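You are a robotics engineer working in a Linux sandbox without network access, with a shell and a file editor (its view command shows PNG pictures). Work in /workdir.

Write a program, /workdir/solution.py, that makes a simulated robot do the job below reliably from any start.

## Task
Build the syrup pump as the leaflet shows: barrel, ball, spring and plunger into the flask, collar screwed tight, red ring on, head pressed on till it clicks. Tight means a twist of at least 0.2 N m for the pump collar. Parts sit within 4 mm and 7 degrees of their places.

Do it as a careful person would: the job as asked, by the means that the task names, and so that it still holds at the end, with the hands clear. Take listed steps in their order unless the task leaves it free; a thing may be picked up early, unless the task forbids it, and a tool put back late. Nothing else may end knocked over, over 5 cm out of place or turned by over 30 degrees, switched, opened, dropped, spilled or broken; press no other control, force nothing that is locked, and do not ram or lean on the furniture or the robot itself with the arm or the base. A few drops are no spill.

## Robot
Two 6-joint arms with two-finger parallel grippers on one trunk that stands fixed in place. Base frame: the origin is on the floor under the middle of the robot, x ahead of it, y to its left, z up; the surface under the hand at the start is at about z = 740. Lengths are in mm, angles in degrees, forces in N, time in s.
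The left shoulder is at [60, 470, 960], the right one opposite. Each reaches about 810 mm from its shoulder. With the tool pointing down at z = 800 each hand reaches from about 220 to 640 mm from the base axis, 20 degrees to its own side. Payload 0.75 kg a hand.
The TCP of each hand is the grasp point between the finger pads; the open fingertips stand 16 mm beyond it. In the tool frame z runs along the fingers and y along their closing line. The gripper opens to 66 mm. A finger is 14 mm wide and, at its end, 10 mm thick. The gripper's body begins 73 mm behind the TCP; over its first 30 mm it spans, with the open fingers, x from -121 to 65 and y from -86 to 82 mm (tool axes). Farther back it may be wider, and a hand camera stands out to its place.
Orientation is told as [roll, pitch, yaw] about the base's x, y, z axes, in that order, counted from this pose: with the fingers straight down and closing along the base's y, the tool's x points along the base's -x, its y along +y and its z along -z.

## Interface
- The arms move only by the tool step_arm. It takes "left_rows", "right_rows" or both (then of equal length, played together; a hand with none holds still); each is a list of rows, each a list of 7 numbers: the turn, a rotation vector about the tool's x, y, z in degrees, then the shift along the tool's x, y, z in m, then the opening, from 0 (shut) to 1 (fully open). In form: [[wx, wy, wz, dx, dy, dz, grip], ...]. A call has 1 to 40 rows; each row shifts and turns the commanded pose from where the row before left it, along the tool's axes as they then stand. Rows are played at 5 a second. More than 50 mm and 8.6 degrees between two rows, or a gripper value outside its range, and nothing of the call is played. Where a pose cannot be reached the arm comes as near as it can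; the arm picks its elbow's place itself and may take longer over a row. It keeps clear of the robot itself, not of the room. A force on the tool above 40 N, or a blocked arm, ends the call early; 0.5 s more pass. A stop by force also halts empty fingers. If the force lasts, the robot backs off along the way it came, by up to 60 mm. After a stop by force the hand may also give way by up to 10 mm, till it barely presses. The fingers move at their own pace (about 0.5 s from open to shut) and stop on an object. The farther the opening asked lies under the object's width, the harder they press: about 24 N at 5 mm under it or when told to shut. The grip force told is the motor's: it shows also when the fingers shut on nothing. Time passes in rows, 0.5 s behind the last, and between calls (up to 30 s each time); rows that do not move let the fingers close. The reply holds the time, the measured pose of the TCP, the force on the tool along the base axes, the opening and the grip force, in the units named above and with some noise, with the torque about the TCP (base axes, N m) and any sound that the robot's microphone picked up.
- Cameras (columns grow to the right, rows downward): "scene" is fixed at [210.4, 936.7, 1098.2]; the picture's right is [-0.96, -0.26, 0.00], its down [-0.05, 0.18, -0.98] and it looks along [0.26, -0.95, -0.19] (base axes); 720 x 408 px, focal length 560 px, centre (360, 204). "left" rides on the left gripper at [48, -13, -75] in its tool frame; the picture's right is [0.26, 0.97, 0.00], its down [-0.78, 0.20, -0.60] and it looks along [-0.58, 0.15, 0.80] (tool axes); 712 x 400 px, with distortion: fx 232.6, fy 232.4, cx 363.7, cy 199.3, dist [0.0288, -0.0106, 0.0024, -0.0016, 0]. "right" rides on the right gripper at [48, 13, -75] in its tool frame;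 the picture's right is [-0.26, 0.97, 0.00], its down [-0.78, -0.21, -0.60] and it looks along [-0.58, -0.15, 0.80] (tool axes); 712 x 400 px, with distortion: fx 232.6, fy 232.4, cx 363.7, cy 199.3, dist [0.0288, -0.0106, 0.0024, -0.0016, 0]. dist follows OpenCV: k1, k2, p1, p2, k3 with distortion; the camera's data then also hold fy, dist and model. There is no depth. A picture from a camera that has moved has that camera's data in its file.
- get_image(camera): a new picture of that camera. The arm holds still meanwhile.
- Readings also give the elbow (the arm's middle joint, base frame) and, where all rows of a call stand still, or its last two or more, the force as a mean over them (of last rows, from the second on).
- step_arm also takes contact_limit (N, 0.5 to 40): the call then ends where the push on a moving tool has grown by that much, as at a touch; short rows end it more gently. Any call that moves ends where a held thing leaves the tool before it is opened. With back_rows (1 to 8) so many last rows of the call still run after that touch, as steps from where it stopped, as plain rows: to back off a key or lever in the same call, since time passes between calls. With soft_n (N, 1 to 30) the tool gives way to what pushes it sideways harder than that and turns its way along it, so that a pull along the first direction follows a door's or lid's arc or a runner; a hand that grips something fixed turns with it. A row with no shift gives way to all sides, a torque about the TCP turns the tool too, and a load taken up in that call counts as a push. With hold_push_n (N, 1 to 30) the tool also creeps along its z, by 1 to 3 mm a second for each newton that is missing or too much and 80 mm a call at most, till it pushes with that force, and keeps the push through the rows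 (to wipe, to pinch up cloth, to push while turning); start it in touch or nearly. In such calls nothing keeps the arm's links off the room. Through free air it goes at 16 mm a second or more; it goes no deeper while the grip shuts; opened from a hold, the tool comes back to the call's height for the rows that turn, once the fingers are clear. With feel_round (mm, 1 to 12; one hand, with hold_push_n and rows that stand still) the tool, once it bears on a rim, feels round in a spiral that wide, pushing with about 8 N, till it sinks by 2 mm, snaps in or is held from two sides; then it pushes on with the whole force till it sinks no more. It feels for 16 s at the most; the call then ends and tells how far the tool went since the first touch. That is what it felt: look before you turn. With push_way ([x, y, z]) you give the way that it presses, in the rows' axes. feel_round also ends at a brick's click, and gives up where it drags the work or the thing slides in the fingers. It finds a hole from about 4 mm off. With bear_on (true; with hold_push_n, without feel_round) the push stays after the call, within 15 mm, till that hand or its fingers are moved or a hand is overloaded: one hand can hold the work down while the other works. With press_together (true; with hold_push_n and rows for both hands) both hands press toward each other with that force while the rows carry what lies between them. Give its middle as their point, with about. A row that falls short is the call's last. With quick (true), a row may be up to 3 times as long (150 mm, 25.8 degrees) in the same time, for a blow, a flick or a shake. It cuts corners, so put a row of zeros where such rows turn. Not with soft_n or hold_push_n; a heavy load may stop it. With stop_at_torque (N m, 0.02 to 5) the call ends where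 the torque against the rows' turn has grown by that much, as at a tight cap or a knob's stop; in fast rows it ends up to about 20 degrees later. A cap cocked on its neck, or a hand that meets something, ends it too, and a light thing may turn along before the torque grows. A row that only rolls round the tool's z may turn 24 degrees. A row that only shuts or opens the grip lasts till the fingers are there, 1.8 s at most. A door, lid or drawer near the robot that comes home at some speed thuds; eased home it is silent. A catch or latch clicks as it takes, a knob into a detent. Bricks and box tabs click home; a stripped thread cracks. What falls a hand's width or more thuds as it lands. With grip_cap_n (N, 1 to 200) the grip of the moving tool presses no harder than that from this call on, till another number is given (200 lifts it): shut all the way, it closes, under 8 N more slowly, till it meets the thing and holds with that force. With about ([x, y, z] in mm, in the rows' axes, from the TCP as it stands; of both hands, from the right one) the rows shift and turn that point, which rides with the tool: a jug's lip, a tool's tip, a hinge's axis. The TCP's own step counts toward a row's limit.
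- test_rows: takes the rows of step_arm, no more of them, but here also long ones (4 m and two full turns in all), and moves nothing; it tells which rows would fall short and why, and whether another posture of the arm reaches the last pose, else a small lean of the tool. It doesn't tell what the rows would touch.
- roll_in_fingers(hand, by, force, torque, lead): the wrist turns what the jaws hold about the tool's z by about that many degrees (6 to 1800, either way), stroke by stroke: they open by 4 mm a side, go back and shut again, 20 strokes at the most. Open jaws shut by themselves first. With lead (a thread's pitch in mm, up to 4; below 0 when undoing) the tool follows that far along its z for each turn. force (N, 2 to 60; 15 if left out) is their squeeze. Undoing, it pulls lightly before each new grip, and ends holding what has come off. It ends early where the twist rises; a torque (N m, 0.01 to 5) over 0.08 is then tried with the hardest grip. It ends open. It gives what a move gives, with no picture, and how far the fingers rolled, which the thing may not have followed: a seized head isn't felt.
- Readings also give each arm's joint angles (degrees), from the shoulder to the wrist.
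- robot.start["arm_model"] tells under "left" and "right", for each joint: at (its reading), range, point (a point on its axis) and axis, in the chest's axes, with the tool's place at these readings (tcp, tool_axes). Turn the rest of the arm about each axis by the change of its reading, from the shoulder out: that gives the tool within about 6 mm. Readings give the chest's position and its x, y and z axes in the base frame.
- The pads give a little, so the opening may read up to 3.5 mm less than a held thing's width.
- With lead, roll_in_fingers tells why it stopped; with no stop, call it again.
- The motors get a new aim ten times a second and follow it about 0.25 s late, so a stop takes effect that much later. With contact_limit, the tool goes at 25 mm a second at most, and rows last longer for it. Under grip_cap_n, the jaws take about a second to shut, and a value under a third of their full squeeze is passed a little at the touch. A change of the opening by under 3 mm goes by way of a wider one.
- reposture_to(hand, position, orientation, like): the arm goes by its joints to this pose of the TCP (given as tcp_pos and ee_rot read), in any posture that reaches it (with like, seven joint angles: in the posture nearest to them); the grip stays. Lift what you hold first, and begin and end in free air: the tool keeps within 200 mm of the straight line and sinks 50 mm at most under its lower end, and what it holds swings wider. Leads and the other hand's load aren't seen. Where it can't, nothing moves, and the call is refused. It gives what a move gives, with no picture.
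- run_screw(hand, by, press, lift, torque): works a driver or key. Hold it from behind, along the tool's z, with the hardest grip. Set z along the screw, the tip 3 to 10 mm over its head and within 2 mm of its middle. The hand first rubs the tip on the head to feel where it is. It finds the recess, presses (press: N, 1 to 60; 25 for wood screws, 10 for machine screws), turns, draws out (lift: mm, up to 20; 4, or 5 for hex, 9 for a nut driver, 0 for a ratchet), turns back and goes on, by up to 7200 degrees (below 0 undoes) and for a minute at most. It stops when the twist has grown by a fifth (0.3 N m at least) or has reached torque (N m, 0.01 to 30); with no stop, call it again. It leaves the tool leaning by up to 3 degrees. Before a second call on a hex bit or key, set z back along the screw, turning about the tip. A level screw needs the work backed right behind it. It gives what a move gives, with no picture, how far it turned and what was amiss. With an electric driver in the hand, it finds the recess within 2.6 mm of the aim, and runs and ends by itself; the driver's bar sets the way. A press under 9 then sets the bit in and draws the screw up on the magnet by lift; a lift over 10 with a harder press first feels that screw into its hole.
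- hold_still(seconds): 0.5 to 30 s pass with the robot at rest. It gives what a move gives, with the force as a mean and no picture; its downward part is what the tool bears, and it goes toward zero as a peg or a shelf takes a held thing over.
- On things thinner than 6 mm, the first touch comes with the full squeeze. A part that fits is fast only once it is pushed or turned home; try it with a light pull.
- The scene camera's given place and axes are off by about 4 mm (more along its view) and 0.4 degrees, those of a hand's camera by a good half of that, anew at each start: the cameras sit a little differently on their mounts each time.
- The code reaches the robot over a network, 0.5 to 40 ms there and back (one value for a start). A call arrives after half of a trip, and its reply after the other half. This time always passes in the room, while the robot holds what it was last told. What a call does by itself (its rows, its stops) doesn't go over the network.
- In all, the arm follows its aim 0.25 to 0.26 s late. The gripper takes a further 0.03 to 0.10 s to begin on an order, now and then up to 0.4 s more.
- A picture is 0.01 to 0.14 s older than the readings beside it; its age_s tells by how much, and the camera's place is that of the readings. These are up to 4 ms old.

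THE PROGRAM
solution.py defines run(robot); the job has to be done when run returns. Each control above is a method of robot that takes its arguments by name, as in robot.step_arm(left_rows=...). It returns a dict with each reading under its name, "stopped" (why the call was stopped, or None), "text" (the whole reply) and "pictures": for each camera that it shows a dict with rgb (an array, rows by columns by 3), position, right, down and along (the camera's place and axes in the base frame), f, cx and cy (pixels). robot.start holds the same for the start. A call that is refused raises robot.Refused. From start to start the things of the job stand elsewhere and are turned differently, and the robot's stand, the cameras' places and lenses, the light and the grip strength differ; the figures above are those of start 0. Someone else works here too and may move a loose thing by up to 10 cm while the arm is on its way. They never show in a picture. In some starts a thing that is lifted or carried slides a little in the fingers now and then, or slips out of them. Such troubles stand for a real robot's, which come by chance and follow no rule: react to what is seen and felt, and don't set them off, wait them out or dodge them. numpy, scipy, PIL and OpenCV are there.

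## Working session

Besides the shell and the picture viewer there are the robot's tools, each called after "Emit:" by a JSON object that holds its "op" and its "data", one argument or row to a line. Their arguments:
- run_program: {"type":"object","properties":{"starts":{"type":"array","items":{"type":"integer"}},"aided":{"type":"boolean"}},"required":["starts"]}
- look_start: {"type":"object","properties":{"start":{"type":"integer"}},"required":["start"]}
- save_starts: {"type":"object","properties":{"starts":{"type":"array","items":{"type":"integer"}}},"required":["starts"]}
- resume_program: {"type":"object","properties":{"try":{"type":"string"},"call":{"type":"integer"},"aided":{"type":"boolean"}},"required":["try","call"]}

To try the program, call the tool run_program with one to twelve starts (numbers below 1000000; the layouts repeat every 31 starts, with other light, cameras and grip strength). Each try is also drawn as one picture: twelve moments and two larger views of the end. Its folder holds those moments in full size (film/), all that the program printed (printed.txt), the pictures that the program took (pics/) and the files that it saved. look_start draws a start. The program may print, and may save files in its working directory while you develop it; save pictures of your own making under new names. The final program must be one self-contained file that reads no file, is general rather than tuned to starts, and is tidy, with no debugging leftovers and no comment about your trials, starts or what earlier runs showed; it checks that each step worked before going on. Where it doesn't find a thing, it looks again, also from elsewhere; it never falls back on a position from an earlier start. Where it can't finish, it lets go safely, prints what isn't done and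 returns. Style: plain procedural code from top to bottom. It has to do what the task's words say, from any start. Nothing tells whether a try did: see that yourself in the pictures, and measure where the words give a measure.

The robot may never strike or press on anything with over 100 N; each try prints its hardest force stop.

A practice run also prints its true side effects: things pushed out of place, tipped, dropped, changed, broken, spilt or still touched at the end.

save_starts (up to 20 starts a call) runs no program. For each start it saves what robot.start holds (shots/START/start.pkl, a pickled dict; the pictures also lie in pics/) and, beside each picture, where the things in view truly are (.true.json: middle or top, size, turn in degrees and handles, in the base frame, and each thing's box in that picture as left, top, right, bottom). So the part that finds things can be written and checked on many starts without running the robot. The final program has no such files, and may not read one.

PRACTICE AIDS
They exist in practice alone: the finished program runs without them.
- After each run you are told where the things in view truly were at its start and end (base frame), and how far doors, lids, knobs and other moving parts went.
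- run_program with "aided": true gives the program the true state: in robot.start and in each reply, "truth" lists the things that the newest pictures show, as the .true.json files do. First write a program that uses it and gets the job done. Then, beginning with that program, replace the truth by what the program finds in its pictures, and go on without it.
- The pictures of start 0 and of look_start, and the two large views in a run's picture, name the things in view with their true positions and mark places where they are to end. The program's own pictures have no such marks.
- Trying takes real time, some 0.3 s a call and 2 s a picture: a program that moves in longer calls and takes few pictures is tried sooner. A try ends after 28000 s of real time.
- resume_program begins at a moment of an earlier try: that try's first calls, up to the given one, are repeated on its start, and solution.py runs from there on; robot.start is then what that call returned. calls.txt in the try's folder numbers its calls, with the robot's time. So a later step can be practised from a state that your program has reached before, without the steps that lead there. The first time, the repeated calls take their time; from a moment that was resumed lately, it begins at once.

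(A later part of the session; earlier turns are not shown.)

```bash
cd /workdir && cat src/40_outline.py src/50_room.py src/55_travel.py src/60_grasp.py
```

```text
# ---------------------------------------------------------------- fitting outlines to pictures

def hidden_by(solid, points, eye):
    """Whether the solid stands between each point and the eye."""
    profile, (place, axes) = solid
    points, eye = (points - place) @ axes, (eye - place) @ axes
    way = unit(eye - points)
    flat = (way[:, :2] ** 2).sum(1) + 1e-9
    middle = -(points[:, :2] * way[:, :2]).sum(1) / flat
    half = np.sqrt(np.maximum(middle ** 2 - ((points[:, :2] ** 2).sum(1) - profile[:, 0].max() ** 2) / flat, 0))
    ends = np.sort(([profile[:, 1].min(), profile[:, 1].max()] - points[:, 2:]) / (way[:, 2:] + 1e-9), 1)
    first = np.maximum(np.maximum(middle - half, ends[:, 0]), 0)
    last = np.minimum(np.minimum(middle + half, ends[:, 1]), np.linalg.norm(eye - points, axis=1))
    hidden = last > first
    if not hidden.any():
        return hidden
    steps = first[hidden, None] + (last - first)[hidden, None] * np.linspace(0.02, 0.98, 25)
    spots = points[hidden, None] + way[hidden, None] * steps[..., None]
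    hidden[hidden] = inside_profile(profile, np.hypot(spots[..., 0], spots[..., 1]), spots[..., 2]).any(1)
    return hidden


def solid_edges(solid, eye, spacing):
    """Points, tangents and outward directions on those rims and contours of a solid that face the eye."""
    profile, pose = solid
    eye = (eye - pose[0]) @ pose[1]
    steps = np.roll(profile, -1, 0) - profile
    along = unit(steps)
    normals = along[:, ::-1] * [1, -1]
    far = np.hypot(*eye[:2]) + 1e-6
    level = (normals * (profile - [0, eye[2]])).sum(1)
    rows = []
    for k, (r, z) in enumerate(profile):
        if r > 0.01:
            count = int(2 * np.pi * r / spacing) + 6
            angles = (np.arange(count) + 0.5) * 2 * np.pi / count
            before, after = (normals[j, 0] * far * np.cos(angles) > level[j] for j in (k - 1, k))
            convex = normals[k - 1] @ along[k] < 0
            sharp = along[k - 1] @ along[k] < 0.8
            lift = unit(normals[k - 1] + normals[k])
            rows += [(r, z, a, *lift, 0, 0, 1) for a in angles[((before ^ after) & convex) | (before & after & sharp)]]
        if abs(level[k]) < normals[k, 0] * far:
            count = int(np.linalg.norm(steps[k]) / spacing + 0.7)
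            angle = np.arccos(level[k] / (normals[k, 0] * far))
            rows += [(*(profile[k] + (j + 0.5) / count * steps[k]), side * angle, *normals[k], *along[k], 0)
                     for j in range(count) for side in (-1, 1)]
    r, z, angle, lift_r, lift_z, along_r, along_z, round_about = np.array(rows).reshape(-1, 8).T[..., None]
    angle = angle + np.arctan2(eye[1], eye[0])
    out = np.hstack([np.cos(angle), np.sin(angle), 0 * angle])
    return (carry(pose, r * out + z * UP), (along_r * out + along_z * UP + round_about * np.cross(UP, out)) @ pose[1].T,
            (lift_r * out + lift_z * UP) @ pose[1].T)


def edges_seen(view, solids, blockers=(), spacing=2.5, anywhere=False):
    """Points and tangents on the edges that this view shows of the solids; spacing is in pixels.

    With anywhere, edges outside the picture or behind the fingers are kept.
    """
    eye = view["pose"][0]
    step = spacing * max(np.linalg.norm(eye - solids[0][1][0]), 80) / view["lens"]["f"]
    points, tangents, lifts = (np.vstack(part) for part in zip(*[solid_edges(solid, eye, step) for solid in solids]))
    seen = (sample(free_of_fingers(view), project(view, points)) > 0.99) | anywhere
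    for solid in [*solids, *blockers]:
        seen[seen] = ~hidden_by(solid, (points + 0.15 * lifts)[seen], eye)
    return points[seen], tangents[seen]


def edge_picture(view):
    """The picture on a scale on which steps in dark and in light places count alike."""
    if "edges" not in view:
        view["edges"] = blur(np.sqrt(whitened(view) + 0.02), 0.6)
    return view["edges"]


def fit_pose(views, solids_at, spread, reaches=(5, 3, 2, 1.5), start=None, blockers=(), looseness=0.3):
    """Moves solids till their edges lie on those in the pictures.

    solids_at(x) gives the solids for unknowns x, which are expected at zero give or take their spread.
    Each camera may be off its place by about looseness. Returns x, the share of edges met and x's covariance.
    """
    size = len(spread)
    spread = np.r_[spread, [looseness] * 3 * len(views)]
    x = np.r_[np.zeros(size) if start is None else start, np.zeros(3 * len(views))]
    for reach in reaches:
        marks, wanted, solids = [], 0, solids_at(x[:size])
        for k, view in enumerate(views):
            pose = moved(view["pose"], x[size + 3 * k:][:3])
            points, tangents = edges_seen(view, solids, blockers)
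            wanted += len(points)
            if len(points):
                pixels, normals = normals_of(view, points, tangents, pose)
                offsets, heights = step_along(edge_picture(view), pixels, normals, reach)
                owners = np.argmin([abs(distance_to(solid, points)) for solid in solids], 0)
                for j, (_, frame) in enumerate(solids):
                    good = (heights > 0.02) & (owners == j)
                    marks.append((k, j, (points[good] - frame[0]) @ frame[1],
                                  (pixels + normals * offsets[:, None])[good], normals[good]))
        if wanted < 10:
            return x[:size], 0.0, np.diag(spread[:size] ** 2)

        def misfit(x):
            solids = solids_at(x[:size])
            return np.concatenate([((project(views[k], carry(solids[j][1], local) - x[size + 3 * k:][:3]) - seen)
                                    * normals).sum(1) for k, j, local, seen, normals in marks])

        x, errors, covariance = solve(misfit, x, spread, reach / 4, 1, max(reach / 2, 1))
    return x[:size], (abs(errors) < 0.7).sum() / wanted, covariance[:size, :size]


def nudged(pose, x, pivot):
    """The pose shifted by x[:3] and turned by x[3:6] about the point of its axis at the height pivot."""
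    axes = turn(x[3:6]) @ pose[1]
    return pose[0] + x[:3] + pivot * (pose[1] - axes)[:, 2], axes


def slopes_of(picture):
    return cv2.Sobel(picture, -1, 1, 0, scale=1 / 8), cv2.Sobel(picture, -1, 0, 1, scale=1 / 8)


def edge_field(view, sigma):
    """At each pixel the direction of its edge (as a doubled angle, shorter if faint) and whether it can be seen."""
    if sigma not in view:
        across, down = slopes_of(edge_picture(view))
        field = np.dstack([(across * across - down * down).mean(2), (2 * across * down).mean(2)])
        slope = np.sqrt(np.linalg.norm(field, axis=2, keepdims=True))
        free = free_of_fingers(view)[..., None]
        view[sigma] = blur(np.dstack([free * field / (slope * (slope + 0.015) + 1e-9), free]), sigma)
    return view[sigma]


def agreement(views, edges_of, shifts, sigma):
    """For each shift, how well the pictures bear out the edges that edges_of(view) gives: 0 not at all, 1 fully."""
    votes, count = np.zeros(len(shifts)), 20.0
    for view in views:
        points, tangents = edges_of(view)
        if len(points):
            x, y = normals_of(view, points, tangents)[1].T
            field = sample(edge_field(view, sigma), project(view, points + shifts[:, None]))
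            votes, count = votes + field[..., 0] @ (x * x - y * y) + field[..., 1] @ (2 * x * y), count + field[..., 2].sum(1)
    return votes / count


def shifts_within(reach, step):
    """A grid of shifts; reach is how far it goes along each axis."""
    lines = [step * np.arange(-int(limit / step), int(limit / step) + 1) for limit in reach]
    return np.stack(np.meshgrid(*lines, indexing="ij"), -1).reshape(-1, 3)


def coil_edges(pose, count):
    """Points and tangents that run round the spring as its coils do."""
    angles, heights = 2.4 * np.arange(count), np.linspace(1, 29, count)
    outward = np.column_stack([np.cos(angles), np.sin(angles), 0 * angles])
    return carry(pose, 7 * outward + np.outer(heights, UP)), np.cross(UP, outward) @ pose[1].T


def best_shift(views, solids, shifts, sigma, blockers=()):
    """The agreement at the shift of the solids that the pictures bear out best, and that shift."""
    def edges_of(view):
        points, tangents = edges_seen(view, solids, blockers, 2 * sigma, True)
        if solids[0][0] is SHAPES["spring"][0][0]:
            return [np.vstack(pair) for pair in zip((points, tangents), coil_edges(solids[0][1], len(points)))]
        return points, tangents

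    scores = agreement(views, edges_of, shifts, sigma)
    return scores.max(), shifts[scores.argmax()]


# ---------------------------------------------------------------- keeping clear of things

HOLDERS = ((105, 5, 13, 8), (105, -75, 8, 45), (20, 40, 4.5, 11), (-100, 5, 4.5, 11), (-100, -75, 6.5, 12))
LEAFLET_HALF_WIDTH, LEAFLET_DEPTH, LEAFLET_HEIGHT = 210.0, 198.0, 267.0
LEAFLET_SLOPE = np.array([0.5, 0.0, 0.866])
STAND_FRONT, STAND_TOP = 190.0, 850.0


def box_points(low, high, spacing):
    lines = [np.linspace(a, b, int((b - a) / spacing) + 2) for a, b in zip(low, high)]
    grid = np.stack(np.meshgrid(*lines), -1).reshape(-1, 3)
    return grid[((grid == low) | (grid == high)).any(1)]


def finger_points():
    points = []
    for z in (17, 13, 8, 2, -5, -13, -22, -31, -40, -50, -62, -73):
        low = np.interp(z, [-60, 17], [-29, -1.5])
        high = np.interp(z, [-73, -58, -43, -38, 17], [20, 28, 28, 20, 9])
        inner, outer = np.interp(z, [-60, 17], [7, 0]), np.interp(z, [-40, 17], [27.5, 4])
        points += [(x, y, z) for x in np.linspace(low, high, 3 if z > 0 else 4) for y in (inner, outer)]
    return np.array(points)


FINGER_POINTS = finger_points()
BODY_POINTS = np.vstack([box_points((-29, -80, -106), (24, 80, -74), 18), box_points((-116, -30, -130), (-70, 30, -92), 20),
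                         box_points((-28, -28, -215), (28, 28, -120), 28)])
CAMERA_POINTS = box_points((42, -23, -93), (63, -4, -73), 11)


def board_pose():
    return np.r_[STATE["board"][:2], BOARD_Z], about_z(STATE["board"][2])


def past_board_edge(points):
    place, axes = board_pose()
    return (abs(((points - place) @ axes)[..., :2]) - BOARD_HALF).max(-1)


def floor_under(points):
    return np.where(past_board_edge(points) < 0, BOARD_Z, TABLE_Z)


def holders():
    return [rod(*carry(board_pose(), [(x, y, 0), (x, y, height)]), radius) for x, y, radius, height in HOLDERS]


def standing_solids(but=()):
    return holders() + [solid for name, pose in STATE["things"].items() if name not in but
                        for solid in solids_of(name, pose)]


def leaflet_distance(points):
    place, axes = STATE["leaflet"]
    x, y, z = ((points - place) @ axes).T
    front = z * LEAFLET_SLOPE[0] - x * LEAFLET_SLOPE[2]
    return np.max([front, abs(y) - LEAFLET_HALF_WIDTH, z - LEAFLET_HEIGHT, x - LEAFLET_DEPTH], 0)


def floor_distance(points):
    return np.minimum(points[:, 2] - TABLE_Z, np.maximum(points[:, 2] - BOARD_Z, past_board_edge(points)))


def gap_to(solids, points, radii=0.0, enough=30.0):
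    """The least distance from balls round these points to the solids, as far as it is under enough."""
    radii = np.broadcast_to(radii, len(points))
    for solid in solids:
        profile, (place, axes) = solid
        middle = profile[:, 1].max() / 2
        near = np.linalg.norm(points - place - middle * axes[:, 2], axis=1) - radii \
            < np.hypot(profile[:, 0].max(), middle) + enough
        if near.any():
            enough = min(enough, (distance_to(solid, points[near]) - radii[near]).min())
    return enough


def arm_points(hand, q, width):
    """Balls that cover the arm, the fingers' first, with their radii."""
    elbow, wrist, axes, _ = links(hand, q + joint_error(hand, q))
    fingers = np.vstack([on_finger(FINGER_POINTS, width, side) for side in (-1, 1)])
    body = np.vstack([BODY_POINTS, CAMERA_POINTS * [1, SIDE[hand], 1]])
    points = np.vstack([carry((wrist + WRIST_TO_TCP * axes[:, 2], axes), np.vstack([fingers, body])),
                        np.linspace(wrist, elbow, 9)])
    return points, np.repeat([0.0, 3.0, 40.0], [len(fingers), len(body), 9])


def arm_gaps(hand, q, width, solids, load=None):
    """How far the arm, with the points of its load, is from the things, and how far from the table."""
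    points, radii = arm_points(hand, q, width)
    if load is not None:
        points, radii = np.vstack([points, carry(true_pose(hand, q), load)]), np.r_[radii, np.zeros(len(load))]
    stand = np.maximum(points[:, 0] - STAND_FRONT, points[:, 2] - STAND_TOP)
    room = (np.minimum(leaflet_distance(points) - 8, stand) - radii).min()
    return gap_to(solids, points, radii, min(room, 30.0)), (floor_distance(points) - radii).min()


def reachable(hand, pose, margin=0.0):
    """The readings for this pose, or None where the arm can't take it."""
    q = joints_for(hand, *pose)
    return q if joint_margin(q) > margin else None


def load_of(hand):
    """Points, in the tool's axes, on what the hand holds."""
    arm = STATE[hand]
    return surface_points(solids_of(arm["holds"], arm["in_hand"]), 12) if arm["holds"] else None


def is_clear(hand, path, width, solids, load=None, things=6.0, table=4.0):
    for q in path:
        if joint_margin(q) < -3:
            return False
        to_things, to_table = arm_gaps(hand, q, width, solids, load)
        if to_things < things or to_table < table:
            return False
    return True


def plan_way(hand, start, goal, width, solids, load):
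    """The stops of a move by the joints that keeps clear of everything, or None."""
    def leg(a, b, ends):
        path = np.array(joint_path(hand, a, b, 14))
        places = np.array([forward(hand, q)[0] for q in path])
        from_ends = np.min([np.linalg.norm(places - forward(hand, q)[0], axis=1) + gap / 0.3 for q, gap in ends], 0)
        return all(is_clear(hand, [q], width, solids, load, margin, margin)
                   for q, margin in zip(path, np.minimum(0.3 * from_ends, 22)))

    ends = [(q, min(*arm_gaps(hand, q, width, solids, load), 12) - 4) for q in (start, goal)]
    raised = np.array([0, -1, 0, 0, 0, 0])
    drawn_in = np.array([0, -1, 0.7, 0, 0, 0])
    lifts = [k * way for way in (raised, drawn_in) for k in (6, 13, 22, 34)]
    outs, backs = ([q] + [q + lift for lift in lifts if leg(q, q + lift, ends)] for q in (start, goal))
    for i, j in sorted(np.ndindex(len(outs), len(backs)),
                       key=lambda pair: abs(outs[pair[0]] - start).sum() + abs(backs[pair[1]] - goal).sum()):
        if leg(outs[i], backs[j], ends):
            return [outs[i]] * (i > 0) + [backs[j]] + [goal] * (j > 0)
    return None


def travel(hand, goal):
    """Takes the arm through free air to these readings."""
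    arm = STATE[hand]
    if arm.get("lost"):
        renew_command(hand)
    stops = plan_way(hand, arm["q"], goal, arm["width"], standing_solids(), load_of(hand))
    if stops is None:
        raise Trouble(f"the {hand} arm finds no clear way")
    legs = zip([arm["q"]] + stops, stops)
    stopped = follow(hand, [q for a, b in legs for q in joint_path(hand, a, b, 25 if arm["holds"] else 35)])
    if not stopped and abs(arm["q"] - goal).max() > 3:
        lose_command(hand)
        stopped = "it fell short"
    if stopped:
        raise Trouble(f"the {hand} arm was stopped on its way: {stopped}")


# ---------------------------------------------------------------- choosing grips

# Where on its axis a part is taken, and how wide it is there.
GRIP = {"barrel": (102, 23.5), "ball": (6, 12), "spring": (22, 15.2), "plunger": (60, 10), "collar": (10, 43),
        "ring": (6.5, 22), "head": (22, 32)}
HOVER = 35.0


def opening_for(name):
    return min(GRIP[name][1] + 16, FULL_OPEN)


def tool_for(pose, in_hand):
    """The tool's pose that gives the held part this pose."""
    axes = pose[1] @ in_hand[1].T
    return pose[0] - axes @ in_hand[0], axes


def lean_of(in_hand):
    """The angle from the fingers to the held part's axis: 0 as when taken from straight above,
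    more than 0 with the camera on the upper side."""
    axis = in_hand[1][:, 2]
    return np.degrees(np.arctan2(axis[0], -axis[2]))


def grip_options(hand, name, pose):
    """Tool poses within reach that would pinch the part across its axis, each with its cost."""
    axis = pose[1][:, 2]
    centre = carry(pose, (0, 0, GRIP[name][0]))
    level = unit(np.cross(UP, axis) + 1e-6 * heading(bearing(centre - shoulder(hand)) + 90))
    options = []
    for around in range(0, 360, 10):
        across = turn(around * axis) @ level
        if abs(across[2]) > 0.55:
            continue
        down = unit(across[2] * across - UP)
        for tilt in range(-55, 56, 5):
            along = turn(tilt * across) @ down
            axes = np.column_stack([np.cross(across, along), across, along])
            place = centre - axes @ [3, 0, 9]
            tips = carry((place, axes), [(x, y, 17) for x in (-1, 9) for y in (-0.5 * opening_for(name), 0.5 * opening_for(name))])
            short = max(2.0 - floor_distance(tips).min(), 0) / -along[2]
            q = reachable(hand, (place - short * along, axes)) if short < 5.5 else None
            if q is not None:
                cost = abs(tilt) / 10 + 8 * abs(across[2]) + short / 3 + max(12 - joint_margin(q), 0) / 6 + abs(q[5]) / 150
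                options.append((cost, (place - short * along, axes)))
    return options


def grip_gap(hand, name, pose, tool):
    """The room that a grip leaves to other things; below zero if it can't be done."""
    others = standing_solids(but=(name,))
    gaps = []
    for lift, width in ((0, opening_for(name)), (0, GRIP[name][1]), (12, opening_for(name)), (HOVER, FULL_OPEN)):
        q = reachable(hand, moved(tool, lift * UP), -1)
        if q is None:
            return -1
        to_things, to_table = arm_gaps(hand, q, width, others)
        points, radii = arm_points(hand, q, width)
        to_part = gap_to(solids_of(name, pose)[0 if width > GRIP[name][1] else 1:], points, radii)
        body_to_table = (floor_distance(points) - radii)[2 * len(FINGER_POINTS):].min()
        if to_table < 1 or to_part < 3 or to_things < 2.5 or body_to_table < 3:
            return -1
        gaps.append(min(to_things, 2 * body_to_table))
    return min(gaps)


def best_grip(name, pose, hands, extra_cost, limit=250):
    """The best (hand, tool pose) to take the part. extra_cost(hand, in_hand) is None for a useless grip."""
    options = []
    for hand in hands:
        for cost, tool in grip_options(hand, name, pose):
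            extra = extra_cost(hand, relative(tool, pose))
            if extra is not None:
                options.append((cost + extra, hand, tool))
    best, best_cost = None, np.inf
    for cost, hand, tool in sorted(options, key=lambda option: option[0])[:limit]:
        if cost >= best_cost:
            break
        gap = grip_gap(hand, name, pose, tool)
        if gap > 0 and cost + max(14 - gap, 0) / 2.5 < best_cost:
            best, best_cost = (hand, tool), cost + max(14 - gap, 0) / 2.5
    return best
```

```bash
cd /workdir && cat src/65_find.py exp/lib.py
```

```text
# ---------------------------------------------------------------- finding things

SEARCH_CENTRE, SEARCH_REACH = np.array([485.0, -10.0, 0.0]), np.array([275.0, 440.0, 0.0])
CELL = 2.0

# The ways in which a part may lie: which of its own directions points down, and how many headings are tried.
RESTS = {"barrel": [((1, 0, -0.065), 48)], "ball": [((0, 0, -1), 1)],
         "spring": [((0, 0, -1), 1), ((1, 0, 0), 15)], "plunger": [((1, 0, 0.055), 36)],
         "collar": [((0, 0, -1), 1), ((0, 0, 1), 1), ((1, 0, 0), 9)], "ring": [((0, 0, -1), 1), ((1, 0, 0), 9)],
         "head": [((0, 0, -1), 24), ((0, 0, 1), 24), ((0.2, 0.96, -0.2), 24), ((0.2, -0.96, -0.2), 24)]}
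SURFACE = {name: surface_points(solids, 1.5) for name, solids in SHAPES.items()}
LIKELY = 0.22


def best_of(entries, count=1):
    """The entries with the highest first values."""
    return sorted(entries, key=lambda entry: -entry[0])[:count]


def middle_of(name, pose):
    return carry(pose, (0, 0, HEIGHT[name] / 2))


def resting(name, down, angle):
    """The part's pose with its middle over the origin, lying on a floor at height zero."""
    axes = about_z(angle) @ frame_on(-np.array(down, float)).T
    place = -HEIGHT[name] / 2 * axes[:, 2]
    return np.r_[place[:2], -(SURFACE[name] @ axes[2]).min()], axes


def on_sheet(across, up):
    return np.multiply.outer(across, [0, 1, 0]) + np.multiply.outer(up, LEAFLET_SLOPE)


def find_leaflet(views):
    """Finds the leaflet by its drawing of the pump from above, and its heading by its ruled lines."""
    angles = np.linspace(0, 2 * np.pi, 20, endpoint=False)
    round_about = np.vstack([on_sheet(-np.sin(angles), np.cos(angles))] * 2)
    middle = on_sheet(-100, 56)
    disc = np.vstack([on_sheet(radius * np.cos(angles), radius * np.sin(angles)) for radius in (31, 13.5)])
    spot, shifts = np.array([620, 90, TABLE_Z + middle[2]]), shifts_within((180, 330, 0), 3)
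    scores = agreement(views, lambda view: (spot + disc, round_about), shifts, 2)
    if scores.max() < 0.22:
        return None
    across, up = np.meshgrid(np.arange(-190, 200, 10), [7, 16, 103, 190, 277, 308])
    points = np.vstack([disc + middle, on_sheet(across.ravel(), up.ravel())])
    tangents = np.vstack([round_about, on_sheet(np.ones(up.size), np.zeros(up.size))])
    spot, shifts, tries = spot + shifts[scores.argmax()], shifts_within((6, 6, 0), 2), []
    for angle in np.arange(-20, 21):
        pose = spot - about_z(angle) @ middle, about_z(angle)
        scores = agreement(views, lambda view: (carry(pose, points), tangents @ pose[1].T), shifts, 2)
        tries.append((scores.max(), moved(pose, shifts[scores.argmax()])))
    return best_of(tries)[0][1]


def pump_solids():
    """What shows of the flask and the parts already on it."""
    return [solid for name in STATE["built"] if name not in ("ball", "spring")
            for solid in solids_of(name, STATE["things"][name])]


def upright_places(name, views, centre, reach):
    """The few places at which the pictures best show the edges of this thing standing upright."""
    found = []
    for tile in shifts_within(reach + 40, 80) + [*centre[:2], TABLE_Z]:
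        score, shift = best_shift(views, solids_of(name, (tile, np.eye(3))), shifts_within((40, 40, 0), 5), 3.5)
        found.append((score, tile + shift))
    return [place for _, place in best_of(found, 6)]


def find_flask(views, centre, reach):
    """The place at which the pictures show the flask, or None."""
    tries = []
    for place in upright_places("flask", views, centre, reach):
        score, shift = best_shift(views, solids_of("flask", (place, np.eye(3))), shifts_within((9, 9, 0), 1.5), 1.2)
        tries.append((score, place + shift))
    score, place = best_of(tries)[0]
    return place if score > 0.2 else None


def open_to_table(view):
    """1 where neither the fingers, the flask nor the leaflet's drawings are in the way."""
    mask = free_of_fingers(view).copy()
    sheet = on_sheet(*(grid.ravel() for grid in np.meshgrid(np.linspace(-210, 210, 9), np.linspace(22, 308, 7))))
    for points in (carry(STATE["leaflet"], sheet), carry(STATE["things"]["flask"], SURFACE["flask"][::50])):
        ahead = (points - view["pose"][0]) @ view["pose"][1][:, 2] > 20
        if ahead.sum() > 2:
            fill_hull(mask, project(view, points[ahead]), 0)
    return mask


def seen_from_above(views, pictures, grid, share=0.5):
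    """What the pictures agree on at each point of the grid, and how many of them show it."""
    values, shown = [], []
    for view, picture in zip(views, pictures):
        pixels = project(view, grid)
        values.append(sample(picture, pixels).reshape(grid.shape[:-1] + (-1,)))
        shown.append(sample(open_to_table(view), pixels) > 0.99)
    count = np.sum(shown, 0)
    ranked = np.sort(np.where(np.array(shown)[..., None], values, 99), 0)
    rank = np.maximum(count - 1, 0)[None, ..., None] * share
    fused = sum(np.take_along_axis(ranked, near(rank).astype(int), 0)[0] for near in (np.floor, np.ceil)) / 2
    return np.where(count[..., None] > 0, fused, 1).astype(np.float32), count


def fine_pattern(view):
    """How strongly each spot of the picture is patterned in two directions."""
    across, down = slopes_of(edge_picture(view).mean(2))
    xx, yy, xy = (blur(product, 2.5) for product in (across * across, down * down, across * down))
    return np.sqrt(np.maximum((xx + yy) / 2 - np.hypot((xx - yy) / 2, xy), 0))


def clues(name, views, grid):
    """From 0 to 1, how much each point of the grid looks like this part."""
    taken = (leaflet_distance(grid.reshape(-1, 3)) < 0).reshape(grid.shape[:2]).astype(np.uint8)
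    for solid in standing_solids(but=(name,)):
        fill_hull(taken, (surface_points([solid], 4) - grid[0, 0])[:, 1::-1] / CELL, 1)
    if name == "spring":
        pattern, count = seen_from_above(views, [fine_pattern(view) for view in views], grid, 0.4)
        clue, taken = 1.6 * pattern[..., 0] / (pattern[..., 0] + 0.012) - 0.3, cv2.dilate(taken, np.ones((5, 5)))
    else:
        colours, count = seen_from_above(views, [whitened(view) for view in views], grid)
        red, green, blue = np.moveaxis(colours, -1, 0)
        if name == "ring":
            clue = ((red - green) / (red + green + 0.1) - 0.15) / 0.2
        elif name == "ball":
            clue = ((blue - red) / (blue + red + 0.1) - 0.2) / 0.2
        elif name in ("collar", "head"):
            clue = (0.42 - colours.max(-1)) / 0.12
        else:
            disc = cv2.getStructuringElement(cv2.MORPH_ELLIPSE, (17, 17))
            lighter = np.min([cv2.morphologyEx(blur(red + lift * (past_board_edge(grid) < 0), 0.8), cv2.MORPH_TOPHAT, disc)
                              for lift in (0, 0.38)], 0)
            clue = 1.4 * lighter / (lighter + 0.1) - 0.1
    return (np.clip(clue, 0, 1) * np.minimum(count / min(len(views), 2), 1) * (taken == 0)).astype(np.float32)


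def footprint(name, pose):
    """A filter that answers to the part's shape from above."""
    cells = np.round(carry(pose, SURFACE[name])[:, :2] / CELL).astype(int)
    half = abs(cells).max() + 6
    inside = np.zeros((2 * half + 1,) * 2, np.uint8)
    inside[tuple((cells + half).T)] = 1
    rim = cv2.dilate(inside, np.ones((11, 11))) - cv2.dilate(inside, np.ones((5, 5)))
    return (inside / inside.sum() - 0.6 * rim / rim.sum()).astype(np.float32)


def rests_of(name):
    return [resting(name, down, 360 * k / count) for down, count in RESTS[name] for k in range(count)]


def candidates(name, views, centre, reach):
    """Poses at which the part may lie, each after how well it answers to the clues."""
    grid = (shifts_within(reach, CELL) + [*centre[:2], 0]).reshape(2 * int(reach[0] / CELL) + 1, -1, 3)
    grid[..., 2] = floor_under(grid)
    found, maps = [], {}
    for pose in rests_of(name):
        height = 5 * round(middle_of(name, pose)[2] / 5)
        if height not in maps:
            maps[height] = clues(name, views, grid + height * UP)
        answer = cv2.filter2D(maps[height], -1, footprint(name, pose), borderType=cv2.BORDER_CONSTANT)
        apart = int(HEIGHT[name] / 6) + 6
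        for _ in range(4):
            i, j = np.unravel_index(answer.argmax(), answer.shape)
            found.append((float(answer[i, j]), moved(pose, grid[i, j])))
            answer[max(i - apart, 0):i + apart + 1, max(j - apart, 0):j + apart + 1] = -1
    kept = []
    for answer, pose in best_of(found, 400):
        alike = sum(np.linalg.norm(other[0] - pose[0]) < 25 and other[1][2] @ pose[1][2] > 0.9 for _, other in kept)
        if answer > 0.15 and alike < 2 and len(kept) < 60:
            kept.append((answer, pose))
    if name == "plunger":
        kept += [(0.6, (np.r_[place[:2], floor_under(place)], np.eye(3)))
                 for place in upright_places(name, views, centre, reach)]
    return kept


def variations(name, pose):
    """Other ways in which the part may lie at the same place."""
    middle = middle_of(name, pose)
    poses = [moved(rest, np.r_[middle[:2], floor_under(middle)]) for rest in rests_of(name)]
    if abs(past_board_edge(middle)) < 25 and name not in ("ball", "spring"):
        poses += [nudged(pose, np.r_[0, 0, 0, tilt * heading(angle)], HEIGHT[name] / 2)
                  for tilt in ((5,) if name == "barrel" else (18, 36)) for angle in range(0, 360, 45)]
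    return poses


def clearest(name, pose, views, count=6):
    """The views that show most of the part."""
    points = carry(pose, SURFACE[name][::len(SURFACE[name]) // 40])
    shown = [sample(free_of_fingers(view), project(view, points)).sum() / np.linalg.norm(view["pose"][0] - pose[0])
             * (1 - 0.9 * hidden_by(solids_of("flask", STATE["things"]["flask"])[0], points, view["pose"][0]).mean())
             for view in views]
    return [views[k] for k in np.argsort(shown)[::-1][:count] if shown[k] > 0]


def likeness(name, pose, views, blockers):
    """How well the pictures bear out the part at this pose; over LIKELY they do."""
    score = best_shift(views, solids_of(name, pose), np.zeros((1, 3)), 1.2, blockers)[0]
    return 1.4 * score if name == "spring" else score


def refine(name, pose, views):
    """Fits a loose part to the pictures. Returns its likeness and its pose."""
    blockers = standing_solids(but=(name,))
    if name == "spring":
        pose = moved(pose, best_shift(views, solids_of(name, pose), shifts_within((2, 2, 1), 1), 1.2, blockers)[1])
        spread, reaches = [1, 1, 1, 0.5, 0.5, 6], (2, 1.5)
    else:
        spread, reaches = [5, 5, 3] + [0.01 if name == "ball" else 12] * 3, (4, 3, 3, 2, 1.5)
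    x, _, _ = fit_pose(views, lambda x: solids_of(name, nudged(pose, x, HEIGHT[name] / 2)), spread, reaches, None, blockers, 0.6)
    pose = nudged(pose, x, HEIGHT[name] / 2)
    return likeness(name, pose, views, blockers), pose


def best_fit(name, guesses, views, slack=6):
    """Tries guesses (credit, pose) against the pictures. Returns the best as (likeness + credit, credit, pose)."""
    blockers, tried = standing_solids(but=(name,)), []
    for credit, pose in guesses:
        chosen = clearest(name, pose, views)
        if chosen and gap_to(blockers[len(HOLDERS):], middle_of(name, pose)[None]) > 2:
            score, shift = best_shift(chosen, solids_of(name, pose), shifts_within((slack, slack, 2), 2), 2, blockers)
            tried.append((score + credit, credit, moved(pose, shift), chosen))
    fits = [(-1, 0, None)]
    for _, credit, pose, chosen in best_of(tried, 4):
        score, pose = refine(name, pose, chosen)
        fits.append((score + credit, credit, pose))
    return best_of(fits)[0]


def find_part(name, views, centre, reach):
    """The pose at which the pictures show this part, or None."""
    guesses = [(0.3 * answer, pose) for answer, pose in candidates(name, views, centre, reach)]
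    score, credit, pose = best_fit(name, guesses, views)
    if pose is not None:
        others = best_fit(name, [(credit, other) for other in variations(name, pose)], views, 4)
        score, credit, pose = best_of([(score, credit, pose), others])[0]
    STATE["score"] = score - credit, credit
    return pose if score - credit > LIKELY else None
PARK = [18, -12, 112, 0, 81, 18]
SURVEY = {"left": [[70, -3, 121, -42, 52, 99], [55, 32, 59, 8, 95, 40], [63, 36, 50, 0, 80, 60], [54, 45, 39, -15, 71, 28], [42, 3, 110, 43, 49, -58], [2, 6, 107, 46, 63, -73], [22, -2, 105, 8, 71, -84], [40, 5, 106, -27, 45, -24]],
"right": [[60, -25, 134, -40, 62, 18], [36, 16, 91, 17, 52, 76], [57, 33, 63, -24, 82, 91], [57, 51, 31, -25, 78, 61], [46, 41, 37, 3, 98, 7], [42, 29, 67, -16, 106, -69], [25, 6, 109, 52, 41, -45], [22, 4, 107, 31, 39, -20]]}
import pickle as _pk, os as _os
def x_axes(az,tilt): return about_z(az)@about_y(180-tilt)
def x_survey(robot):
    begin(robot)
    first={h:make_view(h,robot.start['pictures'][h]) for h in HANDS}; V=[]
    for h in HANDS:
        move_joints(h,PARK); renew_command(h)
    for h in HANDS:
        set_grip(h,0)
        for k,q in enumerate(SURVEY[h]):
            move_joints(h,q); V.append(look(h))
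        for w in(30,66):
            set_grip(h,w); V.append(look(h))
        calibrate_mount(h,[first[h]]+V[-2:])
        move_joints(h,PARK)
    for v in V: v['pose']=camera_pose(v['hand'],v['q'])
    print('cal',calibrate_joints(V),STATE['board'])
    STATE['tb']=truth('board'); STATE['T']={}
    for e in robot.log:
        for t in e['rep'].get('truth') or []: STATE['T'][t['name'].split()[-1]]=t
    return V
def x_save(name):
    _pk.dump({k:v for k,v in STATE.items() if k not in('robot','reply')},open(f'/workdir/tmp/state_{name}.pkl','wb')); print('saved',name,'at call',STATE['robot'].n)
def x_resume(robot,name):
    STATE.clear(); STATE.update(_pk.load(open(f'/workdir/tmp/state_{name}.pkl','rb'))); STATE['robot']=robot
    if 'left_tcp_pos' in robot.start: take_reply(robot.start)
def x_truth(name):
    t=truth(name)
    if t: STATE['T'][name]=t
    return STATE['T'][name]
def where(name):
    b=STATE['tb']; c=np.array(x_truth(name)['centre'],float); B=STATE['board']
    return np.r_[B[:2],0]+about_z(B[2]-wrap(b['yaw']+90))@(c-[*b['centre'][:2],0])
def x_ok(h,p,R):
    q=joints_for(h,p,R); return joint_margin(q)>0 and np.linalg.norm(true_pose(h,q)[0]-p)<1 and q[2]>JOINT_LOW[2]
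def x_go(h,p,R,high=960):
    p0,R0=tool_pose(h)
    def up(p,R):
        q=joints_for(h,p,R)
        while true_pose(h,q)[0][2]<high: q=q-[0,1,0,0,0,0]
        return q
    move_joints(h,up(p0,R0)); move_joints(h,up(p,R)); return move_joints(h,joints_for(h,p,R),20)
def x_settle(h,p,R,tol=.8,n=8):
    goal=joints_for(h,p,R); a=STATE[h]
    for k in range(n):
        e=tool_pose(h)[0]-p
        if np.hypot(*e[:2])<tol and abs(e[2])<2*tol: break
        play(h,[a['command']+(goal-a['q'])*.8])
    return tool_pose(h)[0]-p
def x_pose(t,B=None,b=None):
    name=t['name'].split()[-1]; c=np.array(t['centre'],float); d=0
    if b is not None:
        d=B[2]-wrap(b['yaw']+90); c=np.r_[B[:2],0]+about_z(d)@(c-[*b['centre'][:2],0])
    if name=='leaflet': return np.r_[c[:2],740]-96.5*heading(t['yaw']+90+d),about_z(t['yaw']+90+d)
    R=about_z(t['yaw']-90+d)@about_y(t['tilt'] if name!='ball' else 0)
    return c-R@[19.5*(name=='head'),0,HEIGHT[name]/2],R
def x_true(name): return x_pose(x_truth(name),STATE['board'],STATE['tb'])
def x_world():
    STATE['things']={n:x_true(n) for n in SHAPES if n in STATE['T']}; STATE['leaflet']=x_true('leaflet')
def x_note(tag,v,solids): NOTES.append((tag,STATE['robot'].n,v['pose'],solids))
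def x_fit(name,views,pose,upright=True):
    sp=[4,4,2]+([.4,.4] if upright else [3,3])+[5 if name=='head' or not upright else .01]
    x,sc,C=fit_pose(views,lambda x:solids_of(name,nudged(pose,x,HEIGHT[name]/2)),sp,(8,5,3,2,1.5,1.5),blockers=standing_solids(but=(name,)))
    P=nudged(pose,x,HEIGHT[name]/2); print(' fit',name,x,'%.2f'%sc,np.sqrt(np.diag(C))[:3]); x_note(name,views[-1],solids_of(name,P)); return P
def x_inhand(h):
    a=STATE[h]; name=a['holds']; v=look(h); w=dict(v,pose=camera_in_tool(h)); w['white']=whitened(v); P=a['in_hand']
    x,sc,C=fit_pose([w],lambda x:solids_of(name,nudged(P,x,GRIP[name][0])),[1.5,.7,1.5,1,3,1],(8,5,3,2,1.5,1.5),looseness=.1)
    a['in_hand']=nudged(P,x,GRIP[name][0]); print(' inhand',name,x,'%.2f'%sc,np.sqrt(np.diag(C)),'grip pt',carry(a['in_hand'],(0,0,GRIP[name][0])),'lean %.1f'%lean_of(a['in_hand'])); x_note('held',w,solids_of(name,a['in_hand'])); return v
def x_take(name,hands,extra=lambda h,i:0):
    x_world(); P=STATE['things'][name]; h,tool=best_grip(name,P,hands,extra); a=STATE[h]; set_grip(h,66)
    q=joints_for(h,*moved(tool,70*UP)); V=[]
    for d in(-70*np.sign(q[5]),70*np.sign(q[5]),0):
        if is_clear(h,[q+[0,0,0,0,0,d]],66,standing_solids()): travel(h,q+[0,0,0,0,0,d]); V.append(look(h)); break
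    travel(h,joints_for(h,*moved(tool,HOVER*UP))); V.append(look(h))
    if np.linalg.norm(x_true(name)[0]-P[0])>8: print(' moved!'); return x_take(name,hands,extra)
    P2=x_fit(name,V,x_true(name),abs(P[1][2,2])>.99); tool=chain(P2,relative(P,tool)); STATE['things'][name]=P2
    set_grip(h,opening_for(name)); move_straight(h,moved(tool,8*UP),6); settle(h,moved(tool,8*UP),level=1.2,height=3); move_straight(h,tool,2); print(' settle',settle(h,tool,level=1.2))
    T=tool_pose(h); w=set_grip(h,0); print(' width',w,STATE['reply'][h+'_gripper_force'],tool_pose(h)[0]-T[0])
    a['holds']=name; I=relative(T,STATE['things'].pop(name)); c=carry(I,(0,0,GRIP[name][0])); a['in_hand']=moved(I,[0,-c[1],0])
    move_straight(h,moved(tool,HOVER*UP),5); x_inhand(h); print(' truth',truth(name),a['width']); return h
def x_mate_tool(h,P,lifts,prefer=0):
    a=STATE[h]; best=None
    for yaw in range(0,360,10):
        tool=tool_for((P[0],P[1]@about_z(yaw)),a['in_hand']); Q=[reachable(h,moved(tool,l*UP),3) for l in lifts]
        if any(q is None for q in Q) or not is_clear(h,Q,a['width']+14,standing_solids(),None,2): continue
        c=abs(Q[0][5]-prefer)/100+abs(Q[0][3])/100+max(25-min(joint_margin(q) for q in Q),0)/10
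        if best is None or c<best[0]: best=(c,yaw)
    return P[0],P[1]@about_z(best[1])
def x_held_solids(h):
    a=STATE[h]; return solids_of(a['holds'],chain(tool_pose(h),a['in_hand'])) if a['holds'] else []
def x_mouth(h,views):
    B=STATE['things']['barrel']; top=turned((9,125),(16,135),(16,138),(10.4,138),(9,136.5))[0]
    x,sc,C=fit_pose(views,lambda x:[(top,moved(B,x))],[4,4,2],(8,5,3,2,1.5,1.5),blockers=x_held_solids(h)+solids_of('flask',STATE['things']['flask']),looseness=.1)
    print(' mouth',x,'%.2f'%sc,np.sqrt(np.diag(C)))
    for n in STATE['stack']: STATE['things'][n]=moved(STATE['things'][n],x)
    x_note('mouth',views[-1],[(top,STATE['things']['barrel'])]+x_held_solids(h)); return carry(STATE['things']['barrel'],(0,0,138))
def x_world():
    keep={n:STATE['things'][n] for n in STATE.get('stack',[])}
    STATE['things']={n:x_true(n) for n in SHAPES if n in STATE['T']}; STATE['leaflet']=x_true('leaflet'); STATE['things'].update(keep)
def x_t(name):
    t=truth(name); return (name,t['centre'],t['tilt'],t['yaw']) if t else None
def x_peeks(h,tool,solids,blockers):
    a=STATE[h]; lens=STATE['lens']; opts=[]
    for lift in(0,20):
      for az in range(0,360,30):
        T=moved(tool,38*heading(az)+lift*UP); q=reachable(h,T,1)
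        if q is None or not is_clear(h,[q],a['width'],standing_solids(),load_of(h),5): continue
        v={'hand':h,'rgb':np.zeros((400,712,3)),'width':a['width'],'lens':lens,'pose':camera_pose(h,q)}
        held=solids_of(a['holds'],chain(T,a['in_hand'])) if a['holds'] else []
        n=len(edges_seen(v,solids,blockers+held)[0])/len(np.vstack([solid_edges(s,v['pose'][0],2.5*max(np.linalg.norm(v['pose'][0]-solids[0][1][0]),80)/lens['f'])[0] for s in solids]))
        opts.append((n,T,unit(v['pose'][0]-solids[0][1][0])))
    best=max(((min(p[0],r[0])+.3*(p[0]+r[0])+angle_between(p[2],r[2])/60,p,r) for p in opts for r in opts),key=lambda o:o[0])
    print(' peeks %.2f %.2f %.0f'%(best[1][0],best[2][0],angle_between(best[1][2],best[2][2])),best[1][1][0]-tool[0],best[2][1][0]-tool[0])
    V=[]
    for o in best[1:]: move_straight(h,o[1],10); V.append(look(h))
    return V
TOP=turned((9,72),(11,72),(11,135),(16,135),(16,138),(10.4,138),(9,136.5))[0]
def x_mouth(h,views):
    B=STATE['things']['barrel']; a=STATE[h]
    held=[s for v in views for s in (solids_of(a['holds'],chain(true_pose(h,v['q']),a['in_hand'])) if a['holds'] else [])]
    x,sc,C=fit_pose(views,lambda x:[(TOP,moved(B,x))],[4,4,2],(8,5,3,2,1.5,1.5),blockers=held+solids_of('flask',STATE['things']['flask'])+(solids_of('plunger',STATE['things']['plunger']) if 'plunger' in STATE['stack'] else []),looseness=.1)
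    print(' mouth',x,'%.2f'%sc,np.sqrt(np.diag(C)))
    for n in STATE['stack']: STATE['things'][n]=moved(STATE['things'][n],x)
    for v in views: x_note('mouth',v,[(TOP,STATE['things']['barrel'])])
    return carry(STATE['things']['barrel'],(0,0,138))
def x_stem(h,views):
    P=STATE['things']['plunger']; a=STATE[h]
    held=[s for v in views for s in (solids_of(a['holds'],chain(true_pose(h,v['q']),a['in_hand'])) if a['holds'] else [])]
    others=[s for n in STATE['stack'] if n!='plunger' for s in solids_of(n,STATE['things'][n])]
    x,sc,C=fit_pose(views,lambda x:solids_of('plunger',nudged(P,np.r_[x,0],0)),[.5,.5,1.5,3,3],(8,5,3,2,1.5,1.5),blockers=held+others,looseness=.1)
    P=STATE['things']['plunger']=nudged(P,np.r_[x,0],0); t=carry(P,(0,0,74))
    print(' stem',x,'%.2f'%sc,np.sqrt(np.diag(C)),'top-mouth',t-carry(STATE['things']['barrel'],(0,0,138)))
    for v in views: x_note('stem',v,solids_of('plunger',P))
    return t
def x_text(): return ' | '.join(l for l in STATE['reply']['text'].split('\n') if not l.startswith(('left_','right_','chest','time','left joints','right joints')))
SOFT=np.array([.6,.25,.25,1,1,2])
def x_bear(h,q,F):
    sag,drag=sag_and_drag(h,q); tau=-F*joint_levers(h,q,(0,0,10))[2]*.0573
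    return q-sag+SOFT*tau+drag*np.sign(tau)*[0,1,1,0,0,0]*min(F/4,1)
def x_collar(h,views):
    C=STATE['things']['collar']; a=STATE[h]
    held=[s for v in views for s in (solids_of(a['holds'],chain(true_pose(h,v['q']),a['in_hand'])) if a['holds'] else [])]
    x,sc,Cv=fit_pose(views,lambda x:solids_of('collar',moved(C,x)),[5,5,2],(12,8,5,3,2,1.5,1.5),blockers=held+[s for n in STATE['stack'] if n!='collar' for s in solids_of(n,STATE['things'][n])],looseness=.1)
    print(' collar',x,'%.2f'%sc,np.sqrt(np.diag(Cv)))
    for n in STATE['stack']: STATE['things'][n]=moved(STATE['things'][n],x)
    for v in views: x_note('collar',v,solids_of('collar',STATE['things']['collar']))
    return carry(STATE['things']['barrel'],(0,0,138))
def x_onto_stem(name,hole,R=None):
    h='left'; a=STATE[h]; top=carry(STATE['things']['barrel'],(0,0,138))
    if R is None: R=x_mate_tool(h,(top+[0,0,10],np.eye(3)),(20,40,60))[1]
    def tool(p): return tool_for((p,R),a['in_hand'])
    travel(h,joints_for(h,*tool(top+[0,0,68]))); print(' q',a['q']); x_inhand(h)
    V=x_peeks(h,tool(top+[0,0,68]),solids_of('plunger',STATE['things']['plunger']),[s for n in STATE['stack'] if n!='plunger' for s in solids_of(n,STATE['things'][n])])
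    top=x_collar(h,V); tip=x_stem(h,V); pt=a['in_hand'][0]
    move_straight(h,tool(tip+[0,0,14]),6); move_straight(h,tool(tip+[0,0,4]),3); print(' settle',settle(h,tool(tip+[0,0,4]),pt,level=.7))
    x_note('over',look(h),x_held_solids(h)); move_straight(h,tool(tip-[0,0,hole]),1.5); print(' on',tip-[0,0,hole]-carry(tool_pose(h),pt),STATE['reply']['left_ft_force'],x_t('plunger'),x_t(name))
    x_note('on',look(h),x_held_solids(h)); return tool,top,tip
```

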